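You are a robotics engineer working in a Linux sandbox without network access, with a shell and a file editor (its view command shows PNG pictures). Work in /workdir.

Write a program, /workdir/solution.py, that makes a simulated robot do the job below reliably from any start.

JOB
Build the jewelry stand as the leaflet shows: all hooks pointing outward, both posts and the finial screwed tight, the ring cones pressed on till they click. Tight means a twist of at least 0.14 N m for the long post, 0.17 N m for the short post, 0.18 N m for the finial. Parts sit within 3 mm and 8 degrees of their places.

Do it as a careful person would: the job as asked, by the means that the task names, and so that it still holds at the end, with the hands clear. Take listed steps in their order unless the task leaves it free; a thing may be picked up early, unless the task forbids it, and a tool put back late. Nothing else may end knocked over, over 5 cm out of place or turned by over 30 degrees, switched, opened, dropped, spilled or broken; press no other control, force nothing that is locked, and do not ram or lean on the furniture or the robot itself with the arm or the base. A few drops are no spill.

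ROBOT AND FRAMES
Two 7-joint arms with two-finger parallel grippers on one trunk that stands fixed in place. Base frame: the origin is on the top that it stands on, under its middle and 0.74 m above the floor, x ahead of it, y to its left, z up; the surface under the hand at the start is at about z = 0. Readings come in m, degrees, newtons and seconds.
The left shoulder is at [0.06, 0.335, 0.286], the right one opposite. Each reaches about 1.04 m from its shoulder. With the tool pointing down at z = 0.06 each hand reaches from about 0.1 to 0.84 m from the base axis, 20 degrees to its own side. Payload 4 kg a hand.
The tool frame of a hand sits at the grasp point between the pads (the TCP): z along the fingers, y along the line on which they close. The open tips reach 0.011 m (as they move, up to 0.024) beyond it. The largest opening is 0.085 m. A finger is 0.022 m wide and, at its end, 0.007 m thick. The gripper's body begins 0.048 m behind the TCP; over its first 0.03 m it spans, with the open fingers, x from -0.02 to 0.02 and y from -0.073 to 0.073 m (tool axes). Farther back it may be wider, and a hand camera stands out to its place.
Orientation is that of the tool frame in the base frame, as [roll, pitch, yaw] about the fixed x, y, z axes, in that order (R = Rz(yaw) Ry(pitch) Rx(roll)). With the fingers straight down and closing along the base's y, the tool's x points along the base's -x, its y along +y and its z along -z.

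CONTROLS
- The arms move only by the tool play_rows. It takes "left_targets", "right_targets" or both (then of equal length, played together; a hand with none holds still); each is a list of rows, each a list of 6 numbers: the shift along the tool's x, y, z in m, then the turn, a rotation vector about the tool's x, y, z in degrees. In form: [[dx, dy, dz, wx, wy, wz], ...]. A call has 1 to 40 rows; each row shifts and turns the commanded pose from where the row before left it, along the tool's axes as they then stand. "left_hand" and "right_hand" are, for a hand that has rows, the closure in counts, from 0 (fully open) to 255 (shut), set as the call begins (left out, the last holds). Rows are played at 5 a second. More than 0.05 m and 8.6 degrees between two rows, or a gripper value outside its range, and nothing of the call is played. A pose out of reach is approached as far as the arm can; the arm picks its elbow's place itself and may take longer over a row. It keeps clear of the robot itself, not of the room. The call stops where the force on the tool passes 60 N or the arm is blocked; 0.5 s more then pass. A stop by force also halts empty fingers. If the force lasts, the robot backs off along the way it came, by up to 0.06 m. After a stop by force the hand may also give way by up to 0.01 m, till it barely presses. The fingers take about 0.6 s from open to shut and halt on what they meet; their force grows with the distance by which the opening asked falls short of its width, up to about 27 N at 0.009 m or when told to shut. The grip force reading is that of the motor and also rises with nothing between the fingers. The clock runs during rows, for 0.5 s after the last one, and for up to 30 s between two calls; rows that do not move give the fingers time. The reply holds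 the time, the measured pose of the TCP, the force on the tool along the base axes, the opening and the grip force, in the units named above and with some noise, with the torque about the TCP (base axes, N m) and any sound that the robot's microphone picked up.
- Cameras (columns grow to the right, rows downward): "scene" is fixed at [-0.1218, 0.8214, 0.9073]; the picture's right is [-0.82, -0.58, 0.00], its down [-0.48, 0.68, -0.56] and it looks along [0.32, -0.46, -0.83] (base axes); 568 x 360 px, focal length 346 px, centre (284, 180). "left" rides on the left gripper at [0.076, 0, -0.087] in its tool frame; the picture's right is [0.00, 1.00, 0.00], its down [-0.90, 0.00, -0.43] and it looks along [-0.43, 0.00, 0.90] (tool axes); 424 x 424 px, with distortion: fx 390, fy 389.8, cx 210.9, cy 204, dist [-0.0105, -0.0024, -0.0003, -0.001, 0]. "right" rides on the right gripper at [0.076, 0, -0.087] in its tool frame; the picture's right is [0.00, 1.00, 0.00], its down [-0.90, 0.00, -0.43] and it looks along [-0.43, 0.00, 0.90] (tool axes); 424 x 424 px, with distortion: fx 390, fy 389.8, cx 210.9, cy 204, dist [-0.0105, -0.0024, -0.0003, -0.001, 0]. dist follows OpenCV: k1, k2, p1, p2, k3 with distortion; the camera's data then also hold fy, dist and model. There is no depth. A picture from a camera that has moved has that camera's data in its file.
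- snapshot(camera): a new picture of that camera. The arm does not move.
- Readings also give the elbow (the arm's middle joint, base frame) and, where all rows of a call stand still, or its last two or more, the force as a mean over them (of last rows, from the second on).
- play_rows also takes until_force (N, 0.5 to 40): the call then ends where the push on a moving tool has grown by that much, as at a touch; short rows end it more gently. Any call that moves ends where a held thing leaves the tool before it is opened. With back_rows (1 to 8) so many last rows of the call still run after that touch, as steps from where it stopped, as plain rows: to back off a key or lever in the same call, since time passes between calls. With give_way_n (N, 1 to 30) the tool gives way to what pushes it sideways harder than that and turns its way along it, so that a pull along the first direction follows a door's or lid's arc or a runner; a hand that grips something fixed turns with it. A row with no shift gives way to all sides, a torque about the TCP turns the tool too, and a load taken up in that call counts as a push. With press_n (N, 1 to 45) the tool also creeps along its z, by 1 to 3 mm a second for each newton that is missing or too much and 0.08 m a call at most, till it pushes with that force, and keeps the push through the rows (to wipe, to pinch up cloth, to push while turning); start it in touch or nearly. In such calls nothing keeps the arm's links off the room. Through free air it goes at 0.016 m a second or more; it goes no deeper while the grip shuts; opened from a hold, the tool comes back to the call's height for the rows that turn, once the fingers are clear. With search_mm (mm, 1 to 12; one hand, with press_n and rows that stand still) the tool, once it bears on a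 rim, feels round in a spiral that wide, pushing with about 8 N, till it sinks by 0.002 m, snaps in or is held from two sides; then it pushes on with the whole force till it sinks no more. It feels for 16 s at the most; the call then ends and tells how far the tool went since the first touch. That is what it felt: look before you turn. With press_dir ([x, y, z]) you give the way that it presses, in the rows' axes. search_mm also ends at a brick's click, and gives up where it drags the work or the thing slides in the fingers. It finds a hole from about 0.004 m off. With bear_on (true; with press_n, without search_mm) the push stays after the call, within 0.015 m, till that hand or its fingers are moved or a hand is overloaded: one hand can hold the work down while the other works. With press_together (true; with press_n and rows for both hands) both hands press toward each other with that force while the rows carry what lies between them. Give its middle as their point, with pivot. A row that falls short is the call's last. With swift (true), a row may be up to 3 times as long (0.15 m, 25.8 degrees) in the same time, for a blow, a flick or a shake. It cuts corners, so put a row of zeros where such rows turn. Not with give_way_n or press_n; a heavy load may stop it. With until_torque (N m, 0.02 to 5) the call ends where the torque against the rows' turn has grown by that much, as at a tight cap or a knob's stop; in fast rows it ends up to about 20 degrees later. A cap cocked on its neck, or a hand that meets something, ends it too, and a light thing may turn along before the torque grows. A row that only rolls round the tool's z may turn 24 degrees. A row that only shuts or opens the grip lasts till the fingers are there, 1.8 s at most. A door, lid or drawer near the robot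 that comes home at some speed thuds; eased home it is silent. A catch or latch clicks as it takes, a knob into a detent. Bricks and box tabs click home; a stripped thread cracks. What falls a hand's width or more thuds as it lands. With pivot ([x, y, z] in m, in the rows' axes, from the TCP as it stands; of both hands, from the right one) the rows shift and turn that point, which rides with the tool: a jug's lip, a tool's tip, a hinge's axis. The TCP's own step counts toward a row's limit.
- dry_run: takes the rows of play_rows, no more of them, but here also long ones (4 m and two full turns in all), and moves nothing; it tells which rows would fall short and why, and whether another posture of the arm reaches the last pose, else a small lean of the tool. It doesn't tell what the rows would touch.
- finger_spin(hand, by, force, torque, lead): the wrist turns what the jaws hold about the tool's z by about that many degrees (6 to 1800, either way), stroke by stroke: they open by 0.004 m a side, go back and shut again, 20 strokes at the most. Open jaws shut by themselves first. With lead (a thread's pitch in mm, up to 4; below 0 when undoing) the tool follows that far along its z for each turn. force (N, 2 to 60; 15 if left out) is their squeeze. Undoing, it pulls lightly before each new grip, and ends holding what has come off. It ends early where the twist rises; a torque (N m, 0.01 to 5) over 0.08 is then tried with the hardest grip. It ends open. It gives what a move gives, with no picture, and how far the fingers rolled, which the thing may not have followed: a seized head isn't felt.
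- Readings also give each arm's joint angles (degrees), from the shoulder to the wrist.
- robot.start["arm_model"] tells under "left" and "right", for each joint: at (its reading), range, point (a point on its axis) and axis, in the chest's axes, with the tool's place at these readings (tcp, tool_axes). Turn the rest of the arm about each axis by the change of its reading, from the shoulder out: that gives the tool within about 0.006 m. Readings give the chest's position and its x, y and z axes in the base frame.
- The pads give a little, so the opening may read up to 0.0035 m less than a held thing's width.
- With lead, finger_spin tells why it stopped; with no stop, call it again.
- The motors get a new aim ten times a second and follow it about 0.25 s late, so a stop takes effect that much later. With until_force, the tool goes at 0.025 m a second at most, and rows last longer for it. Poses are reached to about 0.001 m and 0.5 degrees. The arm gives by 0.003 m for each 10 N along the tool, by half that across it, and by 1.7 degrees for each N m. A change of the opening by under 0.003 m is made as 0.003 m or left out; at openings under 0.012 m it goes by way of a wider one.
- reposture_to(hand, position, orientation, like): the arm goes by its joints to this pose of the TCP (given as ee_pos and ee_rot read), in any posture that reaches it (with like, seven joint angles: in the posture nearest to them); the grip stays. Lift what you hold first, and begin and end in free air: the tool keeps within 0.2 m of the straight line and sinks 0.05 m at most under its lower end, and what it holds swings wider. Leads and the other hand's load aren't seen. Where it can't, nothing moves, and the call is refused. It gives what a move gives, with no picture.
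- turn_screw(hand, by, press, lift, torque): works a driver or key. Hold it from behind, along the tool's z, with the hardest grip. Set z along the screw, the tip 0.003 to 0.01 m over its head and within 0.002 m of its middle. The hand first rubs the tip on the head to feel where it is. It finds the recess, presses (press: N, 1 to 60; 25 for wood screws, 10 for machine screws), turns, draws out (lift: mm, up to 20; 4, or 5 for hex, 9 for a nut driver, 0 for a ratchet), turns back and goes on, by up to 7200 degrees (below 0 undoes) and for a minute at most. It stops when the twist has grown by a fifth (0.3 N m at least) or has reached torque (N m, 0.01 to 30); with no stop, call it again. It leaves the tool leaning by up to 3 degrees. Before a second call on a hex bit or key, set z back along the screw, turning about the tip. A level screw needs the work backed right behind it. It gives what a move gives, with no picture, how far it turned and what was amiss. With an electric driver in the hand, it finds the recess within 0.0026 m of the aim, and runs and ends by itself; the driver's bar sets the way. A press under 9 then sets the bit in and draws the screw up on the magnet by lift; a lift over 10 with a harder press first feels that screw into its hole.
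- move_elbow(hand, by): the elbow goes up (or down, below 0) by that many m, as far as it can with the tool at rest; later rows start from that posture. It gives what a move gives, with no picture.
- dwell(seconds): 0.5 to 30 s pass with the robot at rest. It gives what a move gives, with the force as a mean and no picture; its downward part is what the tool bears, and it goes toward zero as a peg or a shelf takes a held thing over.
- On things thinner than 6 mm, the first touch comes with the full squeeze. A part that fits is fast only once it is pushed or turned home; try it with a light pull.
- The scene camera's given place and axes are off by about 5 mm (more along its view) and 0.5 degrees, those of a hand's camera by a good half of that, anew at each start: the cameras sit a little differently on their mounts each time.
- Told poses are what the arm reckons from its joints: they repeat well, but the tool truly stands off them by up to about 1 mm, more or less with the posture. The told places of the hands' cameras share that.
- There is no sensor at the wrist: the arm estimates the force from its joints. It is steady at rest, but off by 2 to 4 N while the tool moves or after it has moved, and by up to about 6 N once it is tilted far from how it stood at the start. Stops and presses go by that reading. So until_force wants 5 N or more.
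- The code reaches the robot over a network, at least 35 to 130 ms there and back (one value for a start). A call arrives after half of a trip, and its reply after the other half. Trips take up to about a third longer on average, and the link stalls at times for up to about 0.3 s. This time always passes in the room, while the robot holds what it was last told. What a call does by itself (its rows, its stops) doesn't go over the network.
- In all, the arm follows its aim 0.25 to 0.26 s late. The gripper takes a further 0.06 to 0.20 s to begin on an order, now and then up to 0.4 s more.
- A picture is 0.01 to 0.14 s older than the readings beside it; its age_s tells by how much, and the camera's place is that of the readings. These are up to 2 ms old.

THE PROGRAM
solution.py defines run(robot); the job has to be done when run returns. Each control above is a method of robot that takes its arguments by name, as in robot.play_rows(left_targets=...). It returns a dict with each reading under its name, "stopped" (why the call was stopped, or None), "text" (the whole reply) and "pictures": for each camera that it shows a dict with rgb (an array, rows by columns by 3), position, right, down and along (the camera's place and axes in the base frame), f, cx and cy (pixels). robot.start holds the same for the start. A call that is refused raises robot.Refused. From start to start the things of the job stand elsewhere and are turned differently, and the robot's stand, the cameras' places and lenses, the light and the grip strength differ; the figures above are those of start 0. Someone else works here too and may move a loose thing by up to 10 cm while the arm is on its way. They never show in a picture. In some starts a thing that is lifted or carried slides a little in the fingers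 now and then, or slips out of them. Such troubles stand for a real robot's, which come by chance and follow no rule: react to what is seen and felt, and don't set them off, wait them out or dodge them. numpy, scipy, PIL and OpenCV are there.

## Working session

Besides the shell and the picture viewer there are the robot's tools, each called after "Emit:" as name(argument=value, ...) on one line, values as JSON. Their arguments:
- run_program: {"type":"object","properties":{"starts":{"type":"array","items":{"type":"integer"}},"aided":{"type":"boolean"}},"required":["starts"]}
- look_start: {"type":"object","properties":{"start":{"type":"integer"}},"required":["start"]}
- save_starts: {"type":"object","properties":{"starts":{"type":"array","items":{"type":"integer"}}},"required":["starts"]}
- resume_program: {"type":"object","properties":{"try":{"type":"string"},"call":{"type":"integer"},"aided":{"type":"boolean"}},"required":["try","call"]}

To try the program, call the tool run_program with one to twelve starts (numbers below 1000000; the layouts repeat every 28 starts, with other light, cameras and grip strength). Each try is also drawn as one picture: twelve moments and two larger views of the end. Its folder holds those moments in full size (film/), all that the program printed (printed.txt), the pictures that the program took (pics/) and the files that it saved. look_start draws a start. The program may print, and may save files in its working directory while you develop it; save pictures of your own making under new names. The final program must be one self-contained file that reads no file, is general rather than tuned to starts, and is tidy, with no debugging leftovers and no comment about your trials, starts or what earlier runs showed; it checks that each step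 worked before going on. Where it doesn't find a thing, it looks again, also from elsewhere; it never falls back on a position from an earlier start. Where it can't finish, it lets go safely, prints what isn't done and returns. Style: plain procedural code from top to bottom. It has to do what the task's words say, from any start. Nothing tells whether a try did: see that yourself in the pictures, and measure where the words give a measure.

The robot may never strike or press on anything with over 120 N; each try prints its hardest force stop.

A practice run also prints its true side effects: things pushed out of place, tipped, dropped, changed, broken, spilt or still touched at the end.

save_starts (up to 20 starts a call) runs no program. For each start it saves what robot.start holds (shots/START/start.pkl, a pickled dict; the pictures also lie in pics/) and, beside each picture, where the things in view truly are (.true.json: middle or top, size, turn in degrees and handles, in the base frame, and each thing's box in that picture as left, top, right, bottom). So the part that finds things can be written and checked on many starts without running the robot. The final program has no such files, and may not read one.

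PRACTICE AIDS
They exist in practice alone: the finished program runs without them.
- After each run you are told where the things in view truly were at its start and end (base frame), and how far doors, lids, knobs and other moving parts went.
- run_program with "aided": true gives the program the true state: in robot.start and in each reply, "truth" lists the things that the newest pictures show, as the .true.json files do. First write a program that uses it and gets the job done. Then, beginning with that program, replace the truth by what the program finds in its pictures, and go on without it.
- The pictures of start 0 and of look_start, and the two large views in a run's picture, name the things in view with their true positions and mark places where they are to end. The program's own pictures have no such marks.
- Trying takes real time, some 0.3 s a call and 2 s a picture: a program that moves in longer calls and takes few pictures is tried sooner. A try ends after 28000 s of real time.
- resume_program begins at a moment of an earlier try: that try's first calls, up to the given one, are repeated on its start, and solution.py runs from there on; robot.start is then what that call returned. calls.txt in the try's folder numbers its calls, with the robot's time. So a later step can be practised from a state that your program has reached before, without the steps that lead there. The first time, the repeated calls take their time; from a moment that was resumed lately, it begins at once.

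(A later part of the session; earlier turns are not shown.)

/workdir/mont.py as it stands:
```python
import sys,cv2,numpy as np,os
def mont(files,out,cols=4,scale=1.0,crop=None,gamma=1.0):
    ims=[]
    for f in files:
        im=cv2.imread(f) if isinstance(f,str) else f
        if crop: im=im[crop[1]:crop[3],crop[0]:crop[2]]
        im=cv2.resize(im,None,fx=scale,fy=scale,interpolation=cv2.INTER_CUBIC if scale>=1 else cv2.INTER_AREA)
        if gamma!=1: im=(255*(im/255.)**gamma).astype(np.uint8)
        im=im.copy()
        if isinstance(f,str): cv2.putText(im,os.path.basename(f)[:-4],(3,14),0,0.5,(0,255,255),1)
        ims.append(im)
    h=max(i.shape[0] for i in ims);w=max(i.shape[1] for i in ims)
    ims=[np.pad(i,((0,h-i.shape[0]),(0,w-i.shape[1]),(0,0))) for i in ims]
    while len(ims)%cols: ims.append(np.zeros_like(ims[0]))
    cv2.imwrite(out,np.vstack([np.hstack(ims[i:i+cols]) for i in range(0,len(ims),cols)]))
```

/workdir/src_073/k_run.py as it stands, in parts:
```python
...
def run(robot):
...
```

Emit:
run_program(starts=[2812,2813,2814,2815,2816,2817,2818,2819,2820,2821,2822,2823])

```text
start 2812: the program ran to its end; ended at 2303 s after 854 calls; force stops 0; side effects: none; picture: runs/073_start2812/film.png
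truly, at the start (base frame, m): marble slab middle [0.29, 0.35, 0.016], turned -90.0 degrees; earring dish middle [0.172, 0.479, 0.013], turned 76.0 degrees; two-sided mirror middle [0.3, 0.571, 0.041], turned -123.0 degrees; six-way hub middle [0.452, 0.518, 0.013], turned 92.0 degrees; long hook middle [0.503, 0.007, 0.007], turned 152.0 degrees; long hook middle [0.237, -0.009, 0.007], turned -131.0 degrees; long hook middle [0.399, 0.105, 0.007], turned -17.0 degrees; long hook middle [0.154, 0.387, 0.007], turned -155.0 degrees; long hook middle [0.078, -0.009, 0.007], turned 91.0 degrees; long hook middle [0.453, -0.072, 0.007], turned -1.0 degrees; short hook middle [0.152, 0.823, 0.007], turned -142.0 degrees; short hook middle [0.416, 0.76, 0.007], turned 127.0 degrees; short hook middle [0.349, 0.768, 0.007], turned 83.0 degrees; ring cone middle [0.407, 0.267, 0.008], turned -113.0 degrees; ring cone middle [0.079, 0.181, 0.008], turned -114.0 degrees; ring cone middle [0.224, 0.075, 0.008], turned -120.0 degrees
truly, at the end (base frame, m): marble slab middle [0.29, 0.35, 0.016], turned -90.0 degrees; earring dish middle [0.262, 0.459, 0.031], turned 50.0 degrees; two-sided mirror middle [0.336, 0.451, 0.059], turned -90.0 degrees; six-way hub middle [0.29, 0.351, 0.101], turned 89.0 degrees; long hook middle [0.289, 0.285, 0.108], turned -91.0 degrees; long hook middle [0.233, 0.385, 0.108], turned 149.0 degrees; long hook middle [0.232, 0.318, 0.108], turned -151.0 degrees; long hook middle [0.347, 0.316, 0.106], turned -31.0 degrees; long hook middle [0.291, 0.417, 0.108], turned 89.0 degrees; long hook middle [0.348, 0.384, 0.106], turned 29.0 degrees; four-way hub middle [0.291, 0.35, 0.167], turned -179.0 degrees; short hook middle [0.346, 0.352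, 0.174], turned 2.0 degrees; short hook middle [0.289, 0.406, 0.174], turned 92.0 degrees; short hook middle [0.235, 0.349, 0.174], turned -178.0 degrees; short hook middle [0.292, 0.294, 0.174], turned -89.0 degrees; ring cone middle [0.33, 0.26, 0.047], turned -49.0 degrees
At the cone: the right arm finds no clear way.
At the cone: the cone is not where it was.
At the cone: the cone is not where it was.
At the long hook: the long hook slipped out of the fingers.
At the long hook: there is no room to grip the long hook.
At the long hook: there was no way to fit a long hook.
At the long hook: there was no way to fit a long hook.
At the long hook: there was no way to fit a long hook.
At the long hook: the long hook does not look as expected.
At the long hook: there was no way to fit a long hook.
At the four-way hub: the four-way hub slipped out of the fingers.
At the short hook: the short hook was not gripped well.
At the short hook: the short hook is not where it was.
The stand is built.

start 2813: the program ran to its end; ended at 2276 s after 808 calls; force stops 0; side effects: none; picture: runs/073_start2813/film.png
truly, at the start (base frame, m): marble slab middle [0.382, 0.255, 0.016], turned -135.0 degrees; earring dish middle [0.359, 0.456, 0.013], turned 11.0 degrees; two-sided mirror middle [0.601, 0.359, 0.041], turned -140.0 degrees; six-way hub middle [0.351, 0.004, 0.013], turned -138.0 degrees; long hook middle [0.526, 0.134, 0.007], turned -75.0 degrees; long hook middle [0.183, 0.086, 0.007], turned 7.0 degrees; long hook middle [0.037, 0.157, 0.009], turned 150.0 degrees; long hook middle [0.121, -0.083, 0.007], turned 50.0 degrees; long hook middle [0.226, -0.196, 0.007], turned -35.0 degrees; long hook middle [0.274, -0.058, 0.007],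 turned -113.0 degrees; four-way hub middle [0.661, 0.273, 0.013], turned -46.0 degrees; short hook middle [0.719, 0.449, 0.007], turned -46.0 degrees; short hook middle [0.531, 0.584, 0.007], turned -165.0 degrees; short hook middle [0.456, 0.474, 0.007], turned -52.0 degrees; short hook middle [0.64, 0.49, 0.007], turned 79.0 degrees; ring cone middle [0.449, 0.172, 0.008], turned -180.0 degrees
truly, at the end (base frame, m): marble slab middle [0.381, 0.254, 0.016], turned -135.0 degrees; earring dish middle [0.438, 0.35, 0.031], turned -24.0 degrees; two-sided mirror middle [0.485, 0.292, 0.059], turned -135.0 degrees; six-way hub middle [0.381, 0.254, 0.101], turned -134.0 degrees; long hook middle [0.398, 0.191, 0.108], turned -76.0 degrees; long hook middle [0.364, 0.319, 0.106], turned 106.0 degrees; long hook middle [0.335, 0.206, 0.106], turned -134.0 degrees; long hook middle [0.428, 0.302, 0.106], turned 46.0 degrees; long hook middle [0.317, 0.27, 0.108], turned 166.0 degrees; long hook middle [0.445, 0.238, 0.108], turned -14.0 degrees; four-way hub middle [0.382, 0.254, 0.167], turned -45.0 degrees; short hook middle [0.342, 0.215, 0.174], turned -136.0 degrees; short hook middle [0.421, 0.215, 0.174], turned -45.0 degrees; short hook middle [0.343, 0.294, 0.174], turned 133.0 degrees; short hook middle [0.421, 0.294, 0.174], turned 45.0 degrees; ring cone middle [0.346, 0.162, 0.047], turned 157.0 degrees
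At the long hook: there was no way to fit a long hook.
At the long hook: there was no way to fit a long hook.
At the long hook: the long hook was not gripped well.
At the long hook: there was no way to fit a long hook.
At the long hook: the long hook does not look as expected.
At the short hook: the right arm finds no clear way.
At the short hook: the right arm finds no clear way.
At the short hook: the right arm finds no clear way.
At the short hook: the short hook is not where it was.
At the short hook: there was no way to fit a short hook.
The stand is built.

start 2814: the program ran to its end; ended at 2285 s after 883 calls; force stops 0; side effects: none; picture: runs/073_start2814/film.png
truly, at the start (base frame, m): marble slab middle [0.304, -0.148, 0.016], turned -89.0 degrees; earring dish middle [0.101, -0.107, 0.013], turned -95.0 degrees; two-sided mirror middle [0.34, 0.058, 0.041], turned -85.0 degrees; six-way hub middle [0.463, -0.356, 0.013], turned -93.0 degrees; long hook middle [0.445, -0.507, 0.007], turned 173.0 degrees; long hook middle [0.181, -0.025, 0.007], turned 165.0 degrees; long hook middle [0.024, -0.192, 0.007], turned 40.0 degrees; long hook middle [0.237, -0.511, 0.009], turned -102.0 degrees; long hook middle [0.4, -0.587, 0.007], turned 68.0 degrees; four-way hub middle [0.362, 0.222, 0.013], turned -93.0 degrees; short hook middle [0.144, 0.066, 0.007], turned 158.0 degrees; short hook middle [0.176, -0.143, 0.007], turned -159.0 degrees; short hook middle [0.082, 0.067, 0.007], turned 173.0 degrees; ring cone middle [0.37, -0.366, 0.008], turned 55.0 degrees; ring cone middle [0.246, -0.589, 0.008], turned -34.0 degrees; ring cone middle [0.452, -0.438, 0.008], turned 173.0 degrees
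truly, at the end (base frame, m): marble slab middle [0.303, -0.148, 0.016], turned -90.0 degrees; earring dish middle [0.275, -0.04, 0.031], turned -83.0 degrees; two-sided mirror middle [0.348, -0.047, 0.059], turned -90.0 degrees; six-way hub middle [0.303, -0.148, 0.101], turned -26.0 degrees; long hook middle [0.308, -0.215, 0.106], turned -86.0 degrees; long hook middle [0.298, -0.082, 0.106], turned 94.0 degrees; long hook middle [0.244, -0.12, 0.108], turned 155.0 degrees; long hook middle [0.359, -0.11, 0.106], turned 34.0 degrees; long hook middle [0.249, -0.186, 0.108], turned -146.0 degrees; four-way hub middle [0.302, -0.148, 0.167], turned -85.0 degrees; short hook middle [0.358, -0.144, 0.174], turned 5.0 degrees; short hook middle [0.298, -0.092, 0.174], turned 95.0 degrees; short hook middle [0.307, -0.204, 0.174], turned -85.0 degrees; short hook middle [0.247, -0.152, 0.174], turned -175.0 degrees; ring cone middle [0.304, -0.273, 0.047], turned 173.0 degrees; ring cone middle [0.344, -0.238, 0.047], turned 42.0 degrees
At the cone: there is no room to grip the cone.
At the cone: the cone lies otherwise than expected.
At the long post: the long post sits badly in the fingers.
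At the six-way hub: the six-way hub sits badly in the fingers.
At the short hook: the right arm finds no clear way.
At the finial: the finial sits badly in the fingers.
At the finial: the mirror leaned in its slot.
The stand is built.

start 2815: the program ran to its end; ended at 2098 s after 772 calls; force stops 0; side effects: none; picture: runs/073_start2815/film.png
truly, at the start (base frame, m): marble slab middle [0.289, 0.26, 0.016], turned -90.0 degrees; earring dish middle [0.562, 0.584, 0.013], turned -79.0 degrees; two-sided mirror middle [0.315, 0.466, 0.041], turned -90.0 degrees; six-way hub middle [0.449, 0.022, 0.013], turned -170.0 degrees; long hook middle [0.239, 0.004, 0.007], turned 169.0 degrees; long hook middle [0.134, -0.081, 0.007], turned -22.0 degrees; long hook middle [0.5, -0.176, 0.007], turned -36.0 degrees; long hook middle [0.132, 0.063, 0.007], turned 71.0 degrees; long hook middle [0.228, -0.059, 0.007], turned 173.0 degrees; long hook middle [0.575, -0.011, 0.007], turned -3.0 degrees; four-way hub middle [0.451, 0.337, 0.013], turned -50.0 degrees; short hook middle [0.471, 0.661, 0.007], turned -170.0 degrees; short hook middle [0.35, 0.71, 0.007], turned 119.0 degrees; short hook middle [0.426, 0.586, 0.007], turned 71.0 degrees; ring cone middle [0.386, -0.072, 0.008], turned 24.0 degrees; ring cone middle [0.129, -0.042, 0.008], turned -116.0 degrees
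truly, at the end (base frame, m): marble slab middle [0.289, 0.26, 0.016], turned -90.0 degrees; earring dish middle [0.262, 0.369, 0.031], turned -89.0 degrees; two-sided mirror middle [0.336, 0.36, 0.059], turned -90.0 degrees; six-way hub middle [0.289, 0.26, 0.101], turned -151.0 degrees; long hook middle [0.286, 0.194, 0.108], turned -94.0 degrees; long hook middle [0.347, 0.292, 0.106], turned 29.0 degrees; long hook middle [0.231, 0.228, 0.108], turned -151.0 degrees; long hook middle [0.346, 0.227, 0.108], turned -29.0 degrees; long hook middle [0.29, 0.325, 0.108], turned 89.0 degrees; long hook middle [0.231, 0.294, 0.106], turned 149.0 degrees; four-way hub middle [0.288, 0.26, 0.167], turned -92.0 degrees; short hook middle [0.286, 0.205, 0.174], turned -92.0 degrees; short hook middle [0.344, 0.259, 0.174], turned -2.0 degrees; short hook middle [0.29, 0.316, 0.174], turned 88.0 degrees; short hook middle [0.232, 0.263, 0.174], turned 177.0 degrees; ring cone middle [0.248, 0.171, 0.047], turned 34.0 degrees
At the cone: the cone does not look as expected.
The stand is built.

start 2816: the program ran to its end; ended at 2210 s after 838 calls; force stops 0; side effects: none; picture: runs/073_start2816/film.png
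truly, at the start (base frame, m): marble slab middle [0.29, -0.05, 0.016], turned -90.0 degrees; earring dish middle [0.507, -0.047, 0.013], turned -170.0 degrees; two-sided mirror middle [0.262, 0.173, 0.041], turned -102.0 degrees; six-way hub middle [0.526, -0.377, 0.013], turned 91.0 degrees; long hook middle [0.269, -0.248, 0.007], turned 89.0 degrees; long hook middle [0.283, -0.528, 0.007], turned 180.0 degrees; long hook middle [0.474, -0.15, 0.007], turned -92.0 degrees; long hook middle [0.095, -0.426, 0.007], turned -96.0 degrees; long hook middle [0.228, -0.599, 0.007], turned -136.0 degrees; long hook middle [0.435, -0.539, 0.007], turned -32.0 degrees; four-way hub middle [0.489, 0.193, 0.013], turned -95.0 degrees; short hook middle [0.385, 0.205, 0.007], turned -114.0 degrees; short hook middle [0.483, 0.07, 0.007], turned -106.0 degrees; ring cone middle [0.183, -0.276, 0.008], turned -126.0 degrees; ring cone middle [0.405, -0.256, 0.008], turned -149.0 degrees; ring cone middle [0.383, -0.353, 0.008], turned -93.0 degrees
truly, at the end (base frame, m): marble slab middle [0.29, -0.05, 0.016], turned -90.0 degrees; earring dish middle [0.262, 0.059, 0.031], turned -180.0 degrees; two-sided mirror middle [0.336, 0.05, 0.059], turned -90.0 degrees; six-way hub middle [0.29, -0.049, 0.101], turned -153.0 degrees; long hook middle [0.235, -0.013, 0.108], turned 147.0 degrees; long hook middle [0.231, -0.079, 0.108], turned -154.0 degrees; long hook middle [0.35, -0.019, 0.106], turned 27.0 degrees; long hook middle [0.344, -0.087, 0.108], turned -36.0 degrees; long hook middle [0.294, 0.016, 0.108], turned 87.0 degrees; long hook middle [0.286, -0.116, 0.106], turned -93.0 degrees; four-way hub middle [0.29, -0.05, 0.167], turned -92.0 degrees; short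 hook middle [0.234, -0.048, 0.174], turned 177.0 degrees; short hook middle [0.287, -0.106, 0.174], turned -92.0 degrees; short hook middle [0.291, 0.005, 0.174], turned 89.0 degrees; short hook middle [0.345, -0.053, 0.174], turned -3.0 degrees; ring cone middle [0.33, -0.14, 0.047], turned 119.0 degrees
At the long hook: there is no room to grip the long hook.
At the short hook: there was no way to fit a short hook.
The stand is built.

start 2817: the program ran to its end; ended at 2400 s after 871 calls; force stops 0; side effects: none; picture: runs/073_start2817/film.png
truly, at the start (base frame, m): marble slab middle [0.29, 0.35, 0.016], turned -90.0 degrees; earring dish middle [0.386, 0.789, 0.013], turned -92.0 degrees; two-sided mirror middle [0.273, 0.555, 0.041], turned -81.0 degrees; six-way hub middle [0.422, 0.077, 0.013], turned -69.0 degrees; long hook middle [0.489, 0.308, 0.007], turned -79.0 degrees; long hook middle [0.15, 0.4, 0.007], turned 79.0 degrees; long hook middle [0.264, 0.083, 0.007], turned 125.0 degrees; long hook middle [0.285, -0.184, 0.007], turned 96.0 degrees; long hook middle [0.518, -0.08, 0.007], turned -79.0 degrees; four-way hub middle [0.485, 0.624, 0.013], turned 94.0 degrees; short hook middle [0.353, 0.637, 0.007], turned 120.0 degrees; short hook middle [0.087, 0.605, 0.007], turned 154.0 degrees; short hook middle [0.24, 0.922, 0.007], turned 166.0 degrees; short hook middle [0.328, 0.718, 0.007], turned -76.0 degrees; ring cone middle [0.19, 0.09, 0.008], turned -11.0 degrees; ring cone middle [0.159, 0.238, 0.008], turned -154.0 degrees
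truly, at the end (base frame, m): marble slab middle [0.289, 0.351, 0.016], turned -90.0 degrees; earring dish middle [0.261, 0.459, 0.031], turned -124.0 degrees; two-sided mirror middle [0.335, 0.45, 0.059], turned -90.0 degrees; six-way hub middle [0.289, 0.352, 0.101], turned -28.0 degrees; long hook middle [0.345, 0.386, 0.108], turned 31.0 degrees; long hook middle [0.291, 0.285, 0.106], turned -88.0 degrees; long hook middle [0.287, 0.417, 0.108], turned 92.0 degrees; long hook middle [0.348, 0.32, 0.106], turned -28.0 degrees; long hook middle [0.231, 0.383, 0.108], turned 152.0 degrees; long hook middle [0.232, 0.316, 0.106], turned -148.0 degrees; four-way hub middle [0.289, 0.351, 0.167], turned 96.0 degrees; short hook middle [0.234, 0.346, 0.174], turned -175.0 degrees; short hook middle [0.345, 0.355, 0.174], turned 2.0 degrees; short hook middle [0.284, 0.406, 0.174], turned 95.0 degrees; short hook middle [0.295, 0.295, 0.174], turned -82.0 degrees; ring cone middle [0.329, 0.261, 0.047], turned 52.0 degrees
At the long hook: there was no way to fit a long hook.
At the long hook: the long hook was not gripped well.
At the long hook: there was no way to fit a long hook.
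At the long hook: there was no way to fit a long hook.
At the short post: the short post slipped out of the fingers.
At the short hook: the short hook slipped out of the fingers.
At the short hook: the short hook slipped out of the fingers.
At the short hook: there was no way to fit a short hook.
At the short hook: the short hook slipped out of the fingers.
At the short hook: there is no room to grip the short hook.
At the finial: the finial slipped out of the fingers.
The stand is built.

start 2818: the program ran to its end; ended at 2112 s after 785 calls; force stops 0; side effects: none; picture: runs/073_start2818/film.png
truly, at the start (base frame, m): marble slab middle [0.311, -0.243, 0.016], turned -88.0 degrees; earring dish middle [0.123, 0.077, 0.013], turned 95.0 degrees; two-sided mirror middle [0.315, -0.031, 0.041], turned -89.0 degrees; six-way hub middle [0.497, -0.524, 0.013], turned -69.0 degrees; long hook middle [0.071, -0.664, 0.007], turned -81.0 degrees; long hook middle [0.175, -0.65, 0.007], turned 65.0 degrees; long hook middle [0.235, -0.733, 0.009], turned -22.0 degrees; long hook middle [0.169, -0.37, 0.007], turned -97.0 degrees; long hook middle [0.202, -0.478, 0.007], turned 138.0 degrees; long hook middle [0.404, -0.671, 0.007], turned -77.0 degrees; four-way hub middle [0.468, -0.049, 0.013], turned -176.0 degrees; short hook middle [0.497, 0.17, 0.007], turned -134.0 degrees; ring cone middle [0.431, -0.154, 0.008], turned 100.0 degrees; ring cone middle [0.366, -0.77, 0.008], turned -134.0 degrees; ring cone middle [0.394, -0.54, 0.008], turned -12.0 degrees; long post middle [0.433, -0.264, 0.054], turned -112.0 degrees
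truly, at the end (base frame, m): marble slab middle [0.31, -0.243, 0.016], turned -88.0 degrees; earring dish middle [0.278, -0.136, 0.031], turned 47.0 degrees; two-sided mirror middle [0.353, -0.142, 0.059], turned -88.0 degrees; six-way hub middle [0.311, -0.244, 0.101], turned -25.0 degrees; long hook middle [0.256, -0.282, 0.106], turned -145.0 degrees; long hook middle [0.371, -0.272, 0.106], turned -25.0 degrees; long hook middle [0.365, -0.206, 0.108], turned 35.0 degrees; long hook middle [0.25, -0.216, 0.106], turned 155.0 degrees; long hook middle [0.305, -0.178, 0.108], turned 95.0 degrees; long hook middle [0.317, -0.31, 0.106], turned -85.0 degrees; four-way hub middle [0.31, -0.243, 0.167], turned -176.0 degrees; short hook middle [0.254, -0.247, 0.174], turned -176.0 degrees; short hook middle [0.306, -0.188, 0.174], turned 94.0 degrees; short hook middle [0.314, -0.299, 0.174], turned -86.0 degrees; short hook middle [0.366, -0.239, 0.174], turned 4.0 degrees; ring cone middle [0.274, -0.335, 0.047], turned -37.0 degrees
At the short hook: the short hook slipped out of the fingers.
At the short hook: there was no way to fit a short hook.
At the finial: the finial was not gripped well.
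At the finial: the finial lies otherwise than expected.
At the finial: the finial slipped out of the fingers.
The stand is built.

start 2819: the program ran to its end; ended at 2509 s after 975 calls; force stops 0; side effects: none; picture: runs/073_start2819/film.png
truly, at the start (base frame, m): marble slab middle [0.24, 0.1, 0.016], turned -90.0 degrees; earring dish middle [0.302, 0.475, 0.013], turned 169.0 degrees; two-sided mirror middle [0.332, 0.339, 0.041], turned -94.0 degrees; six-way hub middle [0.407, 0.093, 0.013], turned -150.0 degrees; long hook middle [0.338, -0.111, 0.007], turned 54.0 degrees; long hook middle [0.424, -0.186, 0.007], turned 121.0 degrees; long hook middle [0.07, -0.22, 0.007], turned 45.0 degrees; long hook middle [0.123, -0.017, 0.007], turned -78.0 degrees; long hook middle [0.17, -0.232, 0.007], turned 2.0 degrees; four-way hub middle [0.459, 0.344, 0.013], turned 144.0 degrees; short hook middle [0.009, 0.412, 0.007], turned -1.0 degrees; short hook middle [0.203, 0.304, 0.007], turned 118.0 degrees; short hook middle [0.071, 0.234, 0.007], turned 33.0 degrees; ring cone middle [0.117, 0.071, 0.008], turned -128.0 degrees; ring cone middle [0.068, -0.108, 0.008], turned -157.0 degrees; ring cone middle [0.42, -0.103, 0.008], turned 9.0 degrees
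truly, at the end (base frame, m): marble slab middle [0.24, 0.1, 0.016], turned -90.0 degrees; earring dish middle [0.212, 0.208, 0.031], turned 119.0 degrees; two-sided mirror middle [0.286, 0.2, 0.059], turned -89.0 degrees; six-way hub middle [0.24, 0.1, 0.101], turned -150.0 degrees; long hook middle [0.239, 0.166, 0.108], turned 91.0 degrees; long hook middle [0.183, 0.133, 0.108], turned 148.0 degrees; long hook middle [0.297, 0.068, 0.108], turned -29.0 degrees; long hook middle [0.297, 0.133, 0.106], turned 30.0 degrees; long hook middle [0.184, 0.065, 0.108], turned -146.0 degrees; long hook middle [0.24, 0.034, 0.108], turned -89.0 degrees; four-way hub middle [0.24, 0.1, 0.167], turned 90.0 degrees; short hook middle [0.184, 0.1, 0.174], turned -178.0 degrees; short hook middle [0.24, 0.044, 0.174], turned -89.0 degrees; short hook middle [0.24, 0.156, 0.174], turned 90.0 degrees; short hook middle [0.296, 0.099, 0.174], turned -2.0 degrees; ring cone middle [0.199, 0.01, 0.047], turned 61.0 degrees
At the cone: the left arm finds no clear way.
At the cone: the left arm finds no clear way.
At the cone: the left arm finds no clear way.
At the long hook: the long hook slipped out of the fingers.
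At the long hook: the left arm finds no clear way.
At the short hook: the right arm finds no clear way.
The stand is built.

start 2820: the program ran to its end; ended at 2268 s after 873 calls; force stops 0; side effects: none; picture: runs/073_start2820/film.png
truly, at the start (base frame, m): marble slab middle [0.299, -0.149, 0.016], turned -89.0 degrees; six-way hub middle [0.469, -0.398, 0.013], turned 67.0 degrees; long hook middle [0.373, -0.543, 0.007], turned -93.0 degrees; long hook middle [0.467, -0.517, 0.007], turned 15.0 degrees; long hook middle [0.364, -0.655, 0.007], turned -80.0 degrees; long hook middle [0.128, -0.414, 0.007], turned -143.0 degrees; long hook middle [0.274, -0.458, 0.007], turned -42.0 degrees; long hook middle [0.223, -0.608, 0.007], turned -22.0 degrees; four-way hub middle [0.476, 0.113, 0.013], turned 5.0 degrees; short hook middle [0.163, 0.339, 0.007], turned -150.0 degrees; short hook middle [0.103, -0.056, 0.007], turned -46.0 degrees; short hook middle [0.146, 0.081, 0.007], turned -46.0 degrees; short hook middle [0.224, 0.21, 0.008], turned -68.0 degrees; ring cone middle [0.09, -0.534, 0.008], turned 125.0 degrees; ring cone middle [0.231, -0.371, 0.008], turned 175.0 degrees; ring cone middle [0.057, -0.228, 0.008], turned -99.0 degrees
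truly, at the end (base frame, m): marble slab middle [0.3, -0.149, 0.016], turned -89.0 degrees; earring dish middle [0.27, -0.042, 0.031], turned 4.0 degrees; two-sided mirror middle [0.344, -0.048, 0.059], turned -89.0 degrees; six-way hub middle [0.3, -0.149, 0.101], turned 92.0 degrees; long hook middle [0.242, -0.118, 0.108], turned 152.0 degrees; long hook middle [0.302, -0.215, 0.108], turned -88.0 degrees; long hook middle [0.359, -0.181, 0.106], turned -28.0 degrees; long hook middle [0.299, -0.083, 0.108], turned 92.0 degrees; long hook middle [0.357, -0.114, 0.106], turned 32.0 degrees; long hook middle [0.243, -0.184, 0.106], turned -148.0 degrees; four-way hub middle [0.3, -0.149, 0.167], turned -1.0 degrees; short hook middle [0.244, -0.148, 0.174], turned 178.0 degrees; short hook middle [0.356, -0.15, 0.174], turned -1.0 degrees; short hook middle [0.299, -0.205, 0.174], turned -91.0 degrees; short hook middle [0.3, -0.093, 0.174], turned 90.0 degrees; ring cone middle [0.341, -0.238, 0.047], turned -100.0 degrees
At the dish: the dish was not gripped well.
At the dish: the dish is not where it was.
At the short hook: the right arm finds no clear way.
The stand is built.

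start 2821: the program ran to its end; ended at 2104 s after 775 calls; force stops 0; side effects: none; picture: runs/073_start2821/film.png
truly, at the start (base frame, m): marble slab middle [0.214, -0.065, 0.016], turned 94.0 degrees; earring dish middle [0.498, 0.268, 0.013], turned 134.0 degrees; two-sided mirror middle [0.353, 0.101, 0.041], turned -78.0 degrees; six-way hub middle [0.55, -0.439, 0.013], turned -108.0 degrees; long hook middle [0.265, -0.262, 0.007], turned 11.0 degrees; long hook middle [0.203, -0.463, 0.007], turned -6.0 degrees; long hook middle [0.295, -0.56, 0.007], turned 97.0 degrees; long hook middle [0.243, -0.653, 0.007], turned 172.0 degrees; long hook middle [0.406, -0.476, 0.007], turned 120.0 degrees; long hook middle [0.165, -0.311, 0.007], turned -157.0 degrees; four-way hub middle [0.448, -0.071, 0.013], turned -49.0 degrees; short hook middle [0.402, 0.174, 0.007], turned 179.0 degrees; short hook middle [0.478, 0.181, 0.007], turned 52.0 degrees; short hook middle [0.21, 0.288, 0.007], turned 11.0 degrees; ring cone middle [0.425, -0.377, 0.008], turned 141.0 degrees; ring cone middle [0.521, -0.55, 0.008], turned 45.0 degrees
truly, at the end (base frame, m): marble slab middle [0.214, -0.066, 0.016], turned 94.0 degrees; earring dish middle [0.248, -0.171, 0.031], turned 87.0 degrees; two-sided mirror middle [0.174, -0.168, 0.059], turned -86.0 degrees; six-way hub middle [0.213, -0.065, 0.101], turned -26.0 degrees; long hook middle [0.218, -0.132, 0.106], turned -85.0 degrees; long hook middle [0.268, -0.029, 0.108], turned 34.0 degrees; long hook middle [0.153, -0.036, 0.106], turned 154.0 degrees; long hook middle [0.273, -0.095, 0.106], turned -26.0 degrees; long hook middle [0.158, -0.103, 0.106], turned -146.0 degrees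; long hook middle [0.208, 0.001, 0.106], turned 94.0 degrees; four-way hub middle [0.214, -0.066, 0.167], turned -88.0 degrees; short hook middle [0.27, -0.064, 0.174], turned -1.0 degrees; short hook middle [0.212, -0.01, 0.174], turned 92.0 degrees; short hook middle [0.158, -0.068, 0.174], turned -177.0 degrees; short hook middle [0.216, -0.122, 0.174], turned -89.0 degrees; ring cone middle [0.168, 0.022, 0.047], turned -130.0 degrees
The stand is built.

start 2822: the program ran to its end; ended at 2069 s after 762 calls; force stops 0; side effects: none; picture: runs/073_start2822/film.png
truly, at the start (base frame, m): marble slab middle [0.29, 0.05, 0.016], turned -90.0 degrees; earring dish middle [0.144, 0.268, 0.013], turned -103.0 degrees; two-sided mirror middle [0.367, 0.262, 0.041], turned -89.0 degrees; six-way hub middle [0.421, -0.155, 0.013], turned 90.0 degrees; long hook middle [0.435, -0.363, 0.007], turned 154.0 degrees; long hook middle [0.283, -0.131, 0.014], turned 66.0 degrees; long hook middle [0.187, -0.199, 0.007], turned -143.0 degrees; long hook middle [0.223, -0.361, 0.007], turned 4.0 degrees; long hook middle [0.205, -0.437, 0.007], turned -31.0 degrees; four-way hub middle [0.523, 0.36, 0.013], turned -169.0 degrees; short hook middle [0.448, 0.498, 0.007], turned 85.0 degrees; short hook middle [0.372, 0.43, 0.007], turned -50.0 degrees; short hook middle [0.415, 0.151, 0.007], turned -45.0 degrees; ring cone middle [0.152, 0.012, 0.008], turned -98.0 degrees; ring cone middle [0.142, -0.112, 0.008], turned -13.0 degrees; ring cone middle [0.388, -0.26, 0.008], turned -126.0 degrees
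truly, at the end (base frame, m): marble slab middle [0.289, 0.049, 0.016], turned -90.0 degrees; earring dish middle [0.261, 0.158, 0.031], turned -92.0 degrees; two-sided mirror middle [0.335, 0.15, 0.059], turned -90.0 degrees; six-way hub middle [0.289, 0.05, 0.101], turned 149.0 degrees; long hook middle [0.29, 0.116, 0.108], turned 89.0 degrees; long hook middle [0.232, 0.017, 0.108], turned -151.0 degrees; short hook middle [0.289, 0.106, 0.174], turned 91.0 degrees; long post middle [0.289, 0.049, 0.072], turned -57.0 degrees; short post middle [0.289, 0.049, 0.153], turned 175.0 degrees
At the mirror: there is no room to grip the long hook.
At the mirror: the long hook does not look as expected.
At the cone: the cone slipped out of the fingers.
The stand is built.

start 2823: the program ran to its end; ended at 2665 s after 969 calls; force stops 0; side effects: none; picture: runs/073_start2823/film.png
truly, at the start (base frame, m): marble slab middle [0.254, 0.061, 0.016], turned 90.0 degrees; earring dish middle [0.438, 0.143, 0.013], turned -113.0 degrees; two-sided mirror middle [0.383, 0.24, 0.041], turned -84.0 degrees; six-way hub middle [0.508, -0.289, 0.013], turned -7.0 degrees; long hook middle [0.371, -0.505, 0.007], turned 124.0 degrees; long hook middle [0.434, 0.05, 0.007], turned -56.0 degrees; long hook middle [0.045, -0.164, 0.007], turned -156.0 degrees; long hook middle [0.401, -0.266, 0.007], turned 133.0 degrees; long hook middle [0.265, -0.14, 0.007], turned 99.0 degrees; long hook middle [0.203, -0.213, 0.007], turned 85.0 degrees; four-way hub middle [0.553, 0.32, 0.013], turned 121.0 degrees; short hook middle [0.348, 0.352, 0.007], turned -89.0 degrees; short hook middle [0.276, 0.556, 0.007], turned -124.0 degrees; short hook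 middle [0.186, 0.282, 0.007], turned 170.0 degrees; short hook middle [0.216, 0.398, 0.007], turned -44.0 degrees; ring cone middle [0.373, -0.065, 0.008], turned -115.0 degrees
truly, at the end (base frame, m): marble slab middle [0.254, 0.06, 0.016], turned 90.0 degrees; earring dish middle [0.282, -0.047, 0.031], turned -142.0 degrees; two-sided mirror middle [0.208, -0.04, 0.059], turned -90.0 degrees; six-way hub middle [0.255, 0.06, 0.101], turned 29.0 degrees; long hook middle [0.254, -0.005, 0.108], turned -91.0 degrees; long hook middle [0.199, 0.095, 0.108], turned 149.0 degrees; long hook middle [0.196, 0.031, 0.108], turned -156.0 degrees; long hook middle [0.312, 0.025, 0.106], turned -31.0 degrees; long hook middle [0.313, 0.092, 0.108], turned 29.0 degrees; long hook middle [0.257, 0.127, 0.106], turned 89.0 degrees; four-way hub middle [0.255, 0.06, 0.167], turned 88.0 degrees; short hook middle [0.257, 0.116, 0.174], turned 88.0 degrees; short hook middle [0.253, 0.004, 0.174], turned -91.0 degrees; short hook middle [0.199, 0.062, 0.174], turned 178.0 degrees; short hook middle [0.311, 0.058, 0.174], turned -2.0 degrees; ring cone middle [0.294, 0.15, 0.047], turned 36.0 degrees
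At the long hook: the long hook was not gripped well.
At the long hook: the long hook is not where it was.
At the long hook: there was no way to fit a long hook.
At the long hook: there was no way to fit a long hook.
At the long hook: a long hook was missing.
At the long hook: there was no way to fit a long hook.
At the long hook: the long hook does not look as expected.
At the long hook: the long hook does not look as expected.
At the short hook: the short hook does not look as expected.
At the finial: the finial does not look as expected.
At the finial: the mirror leaned in its slot.
At the finial: the mirror leaned in its slot.
The stand is built.
```

```bash
cd /workdir && cat > endm.py <<'E'
import sys,glob,os,cv2,numpy as np
def row(run):
    fs=sorted(glob.glob(f'{run}/pics/*.png'),key=lambda f:int(os.path.basename(f).split('_')[0]))[-3:]
    ims=[cv2.resize(cv2.imread(f),None,fx=.72,fy=.72,interpolation=cv2.INTER_AREA) for f in fs]
    im=(255*(np.hstack(ims)/255)**.8).astype(np.uint8); cv2.putText(im,run[-4:],(3,18),0,.6,(0,255,255),2); return im
runs=sorted(glob.glob(f'runs/{sys.argv[1]}_*'))
for k in (0,1):
    r=[row(x) for x in runs[6*k:6*k+6]]
    cv2.imwrite(f'tmp/e{k}.png',np.vstack([np.hstack(r[i:i+2]) for i in (0,2,4)]))
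E
python endm.py 073
```

```text
(no output)
```

View /workdir/tmp/e0.png

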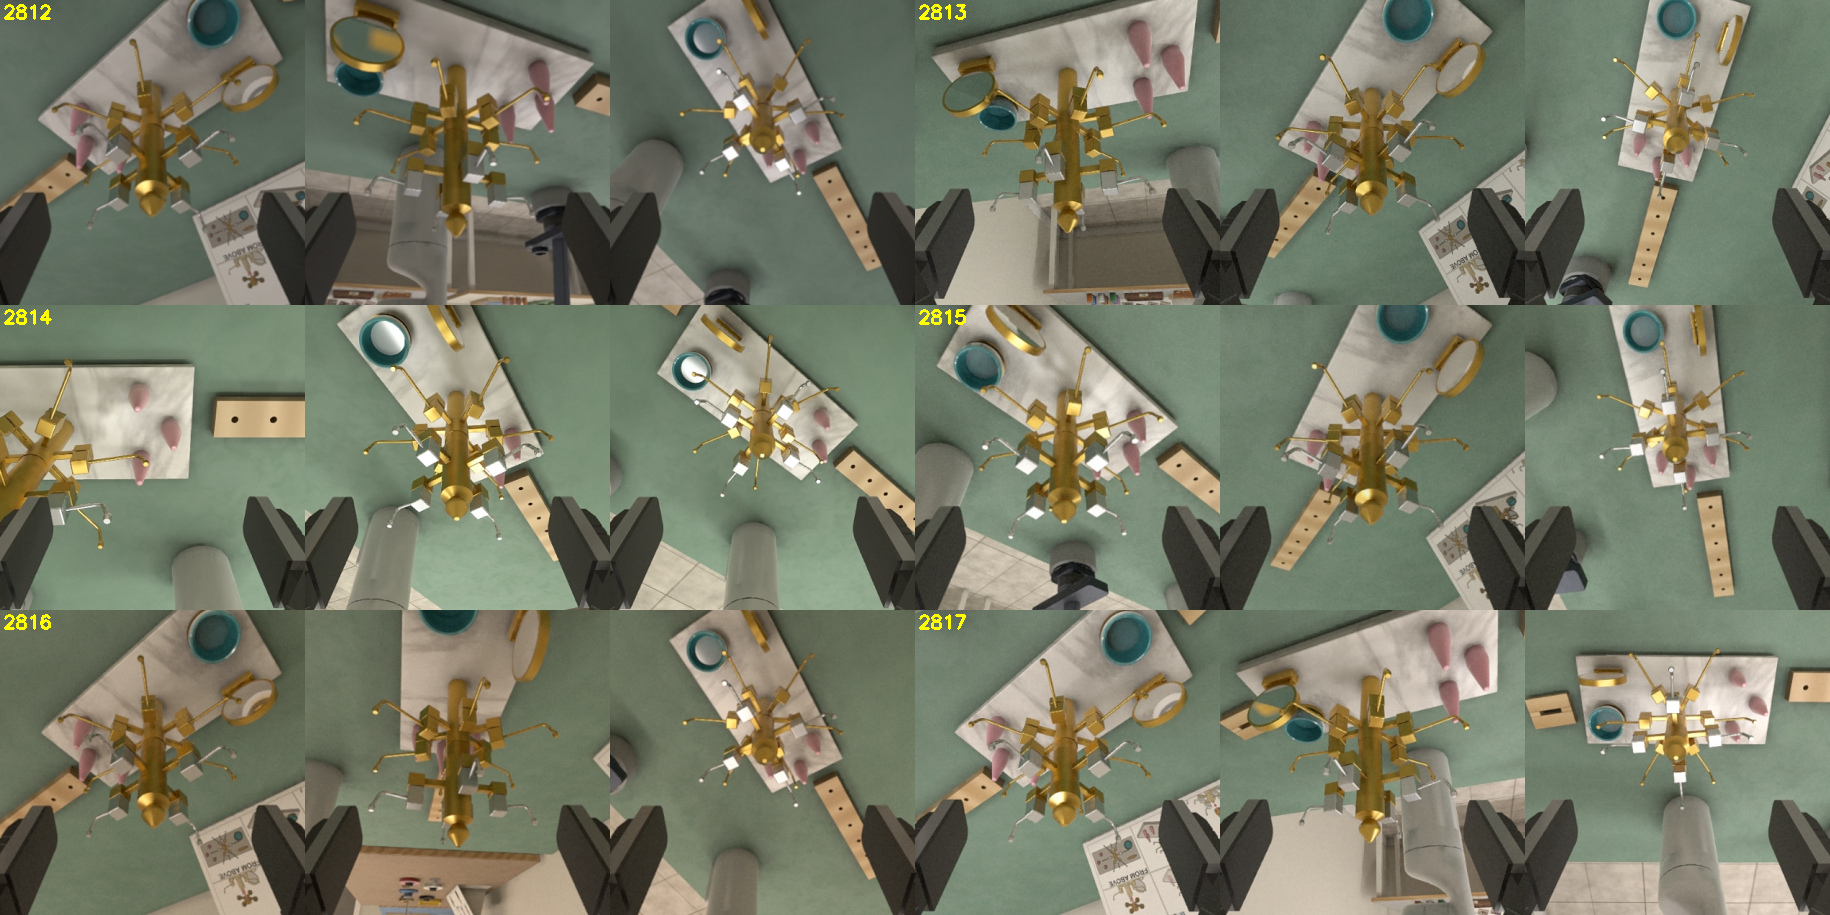

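View /workdir/tmp/e1.png

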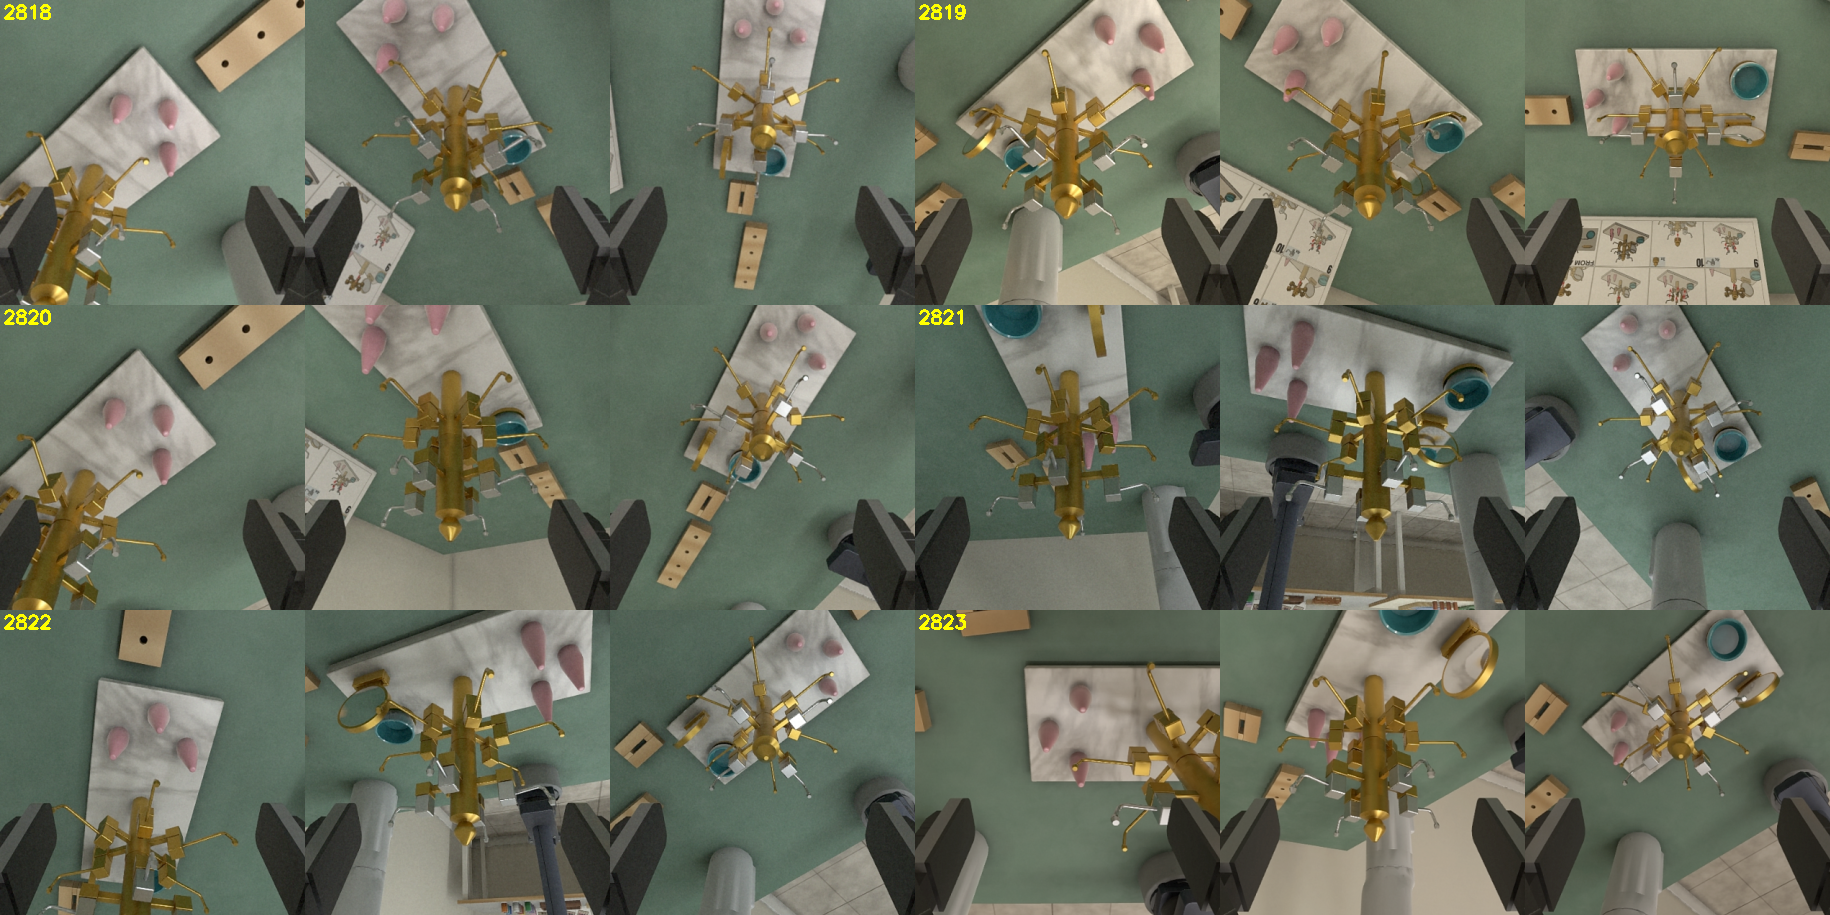

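```bash
cd /workdir && python - <<'E'
import glob,os
from mont import mont
fs=[]
for r,n in (('2814',8),('2823',12)):
    f=sorted(glob.glob(f'runs/073_start{r}/pics/*.png'),key=lambda f:int(os.path.basename(f).split('_')[0]))
    fs+=f[-n:-4]
mont(fs,'tmp/m.png',4,1.0,gamma=.8)
E
for r in 2814 2823; do tail -48 runs/073_start$r/calls.txt | awk '{printf "%s:%s ", $1,substr($4,1,4)}'; echo; done
```

```text
816:fing 817:play 818:fing 819:play 820:fing 821:play 822:fing 823:play 824:fing 825:play 826:fing 827:play 828:fing 829:play 830:fing 831:play 832:fing 833:play 834:fing 835:fing 836:play 837:play 838:snap 839:repo 840:snap 841:repo 842:snap 843:play 844:play 845:play 846:play 847:play 848:repo 849:play 850:snap 851:repo 852:snap 853:repo 854:snap 855:repo 856:snap 857:repo 858:snap 859:repo 860:snap 861:repo 862:snap 863:repo 
919:play 920:fing 921:play 922:fing 923:fing 924:play 925:play 926:snap 927:repo 928:snap 929:repo 930:repo 931:repo 932:repo 933:repo 934:play 935:snap 936:play 937:play 938:play 939:play 940:play 941:repo 942:play 943:snap 944:repo 945:snap 946:play 947:play 948:play 949:play 950:play 951:repo 952:repo 953:repo 954:repo 955:repo 956:snap 957:repo 958:repo 959:snap 960:repo 961:snap 962:repo 963:snap 964:repo 965:snap 966:repo 
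```

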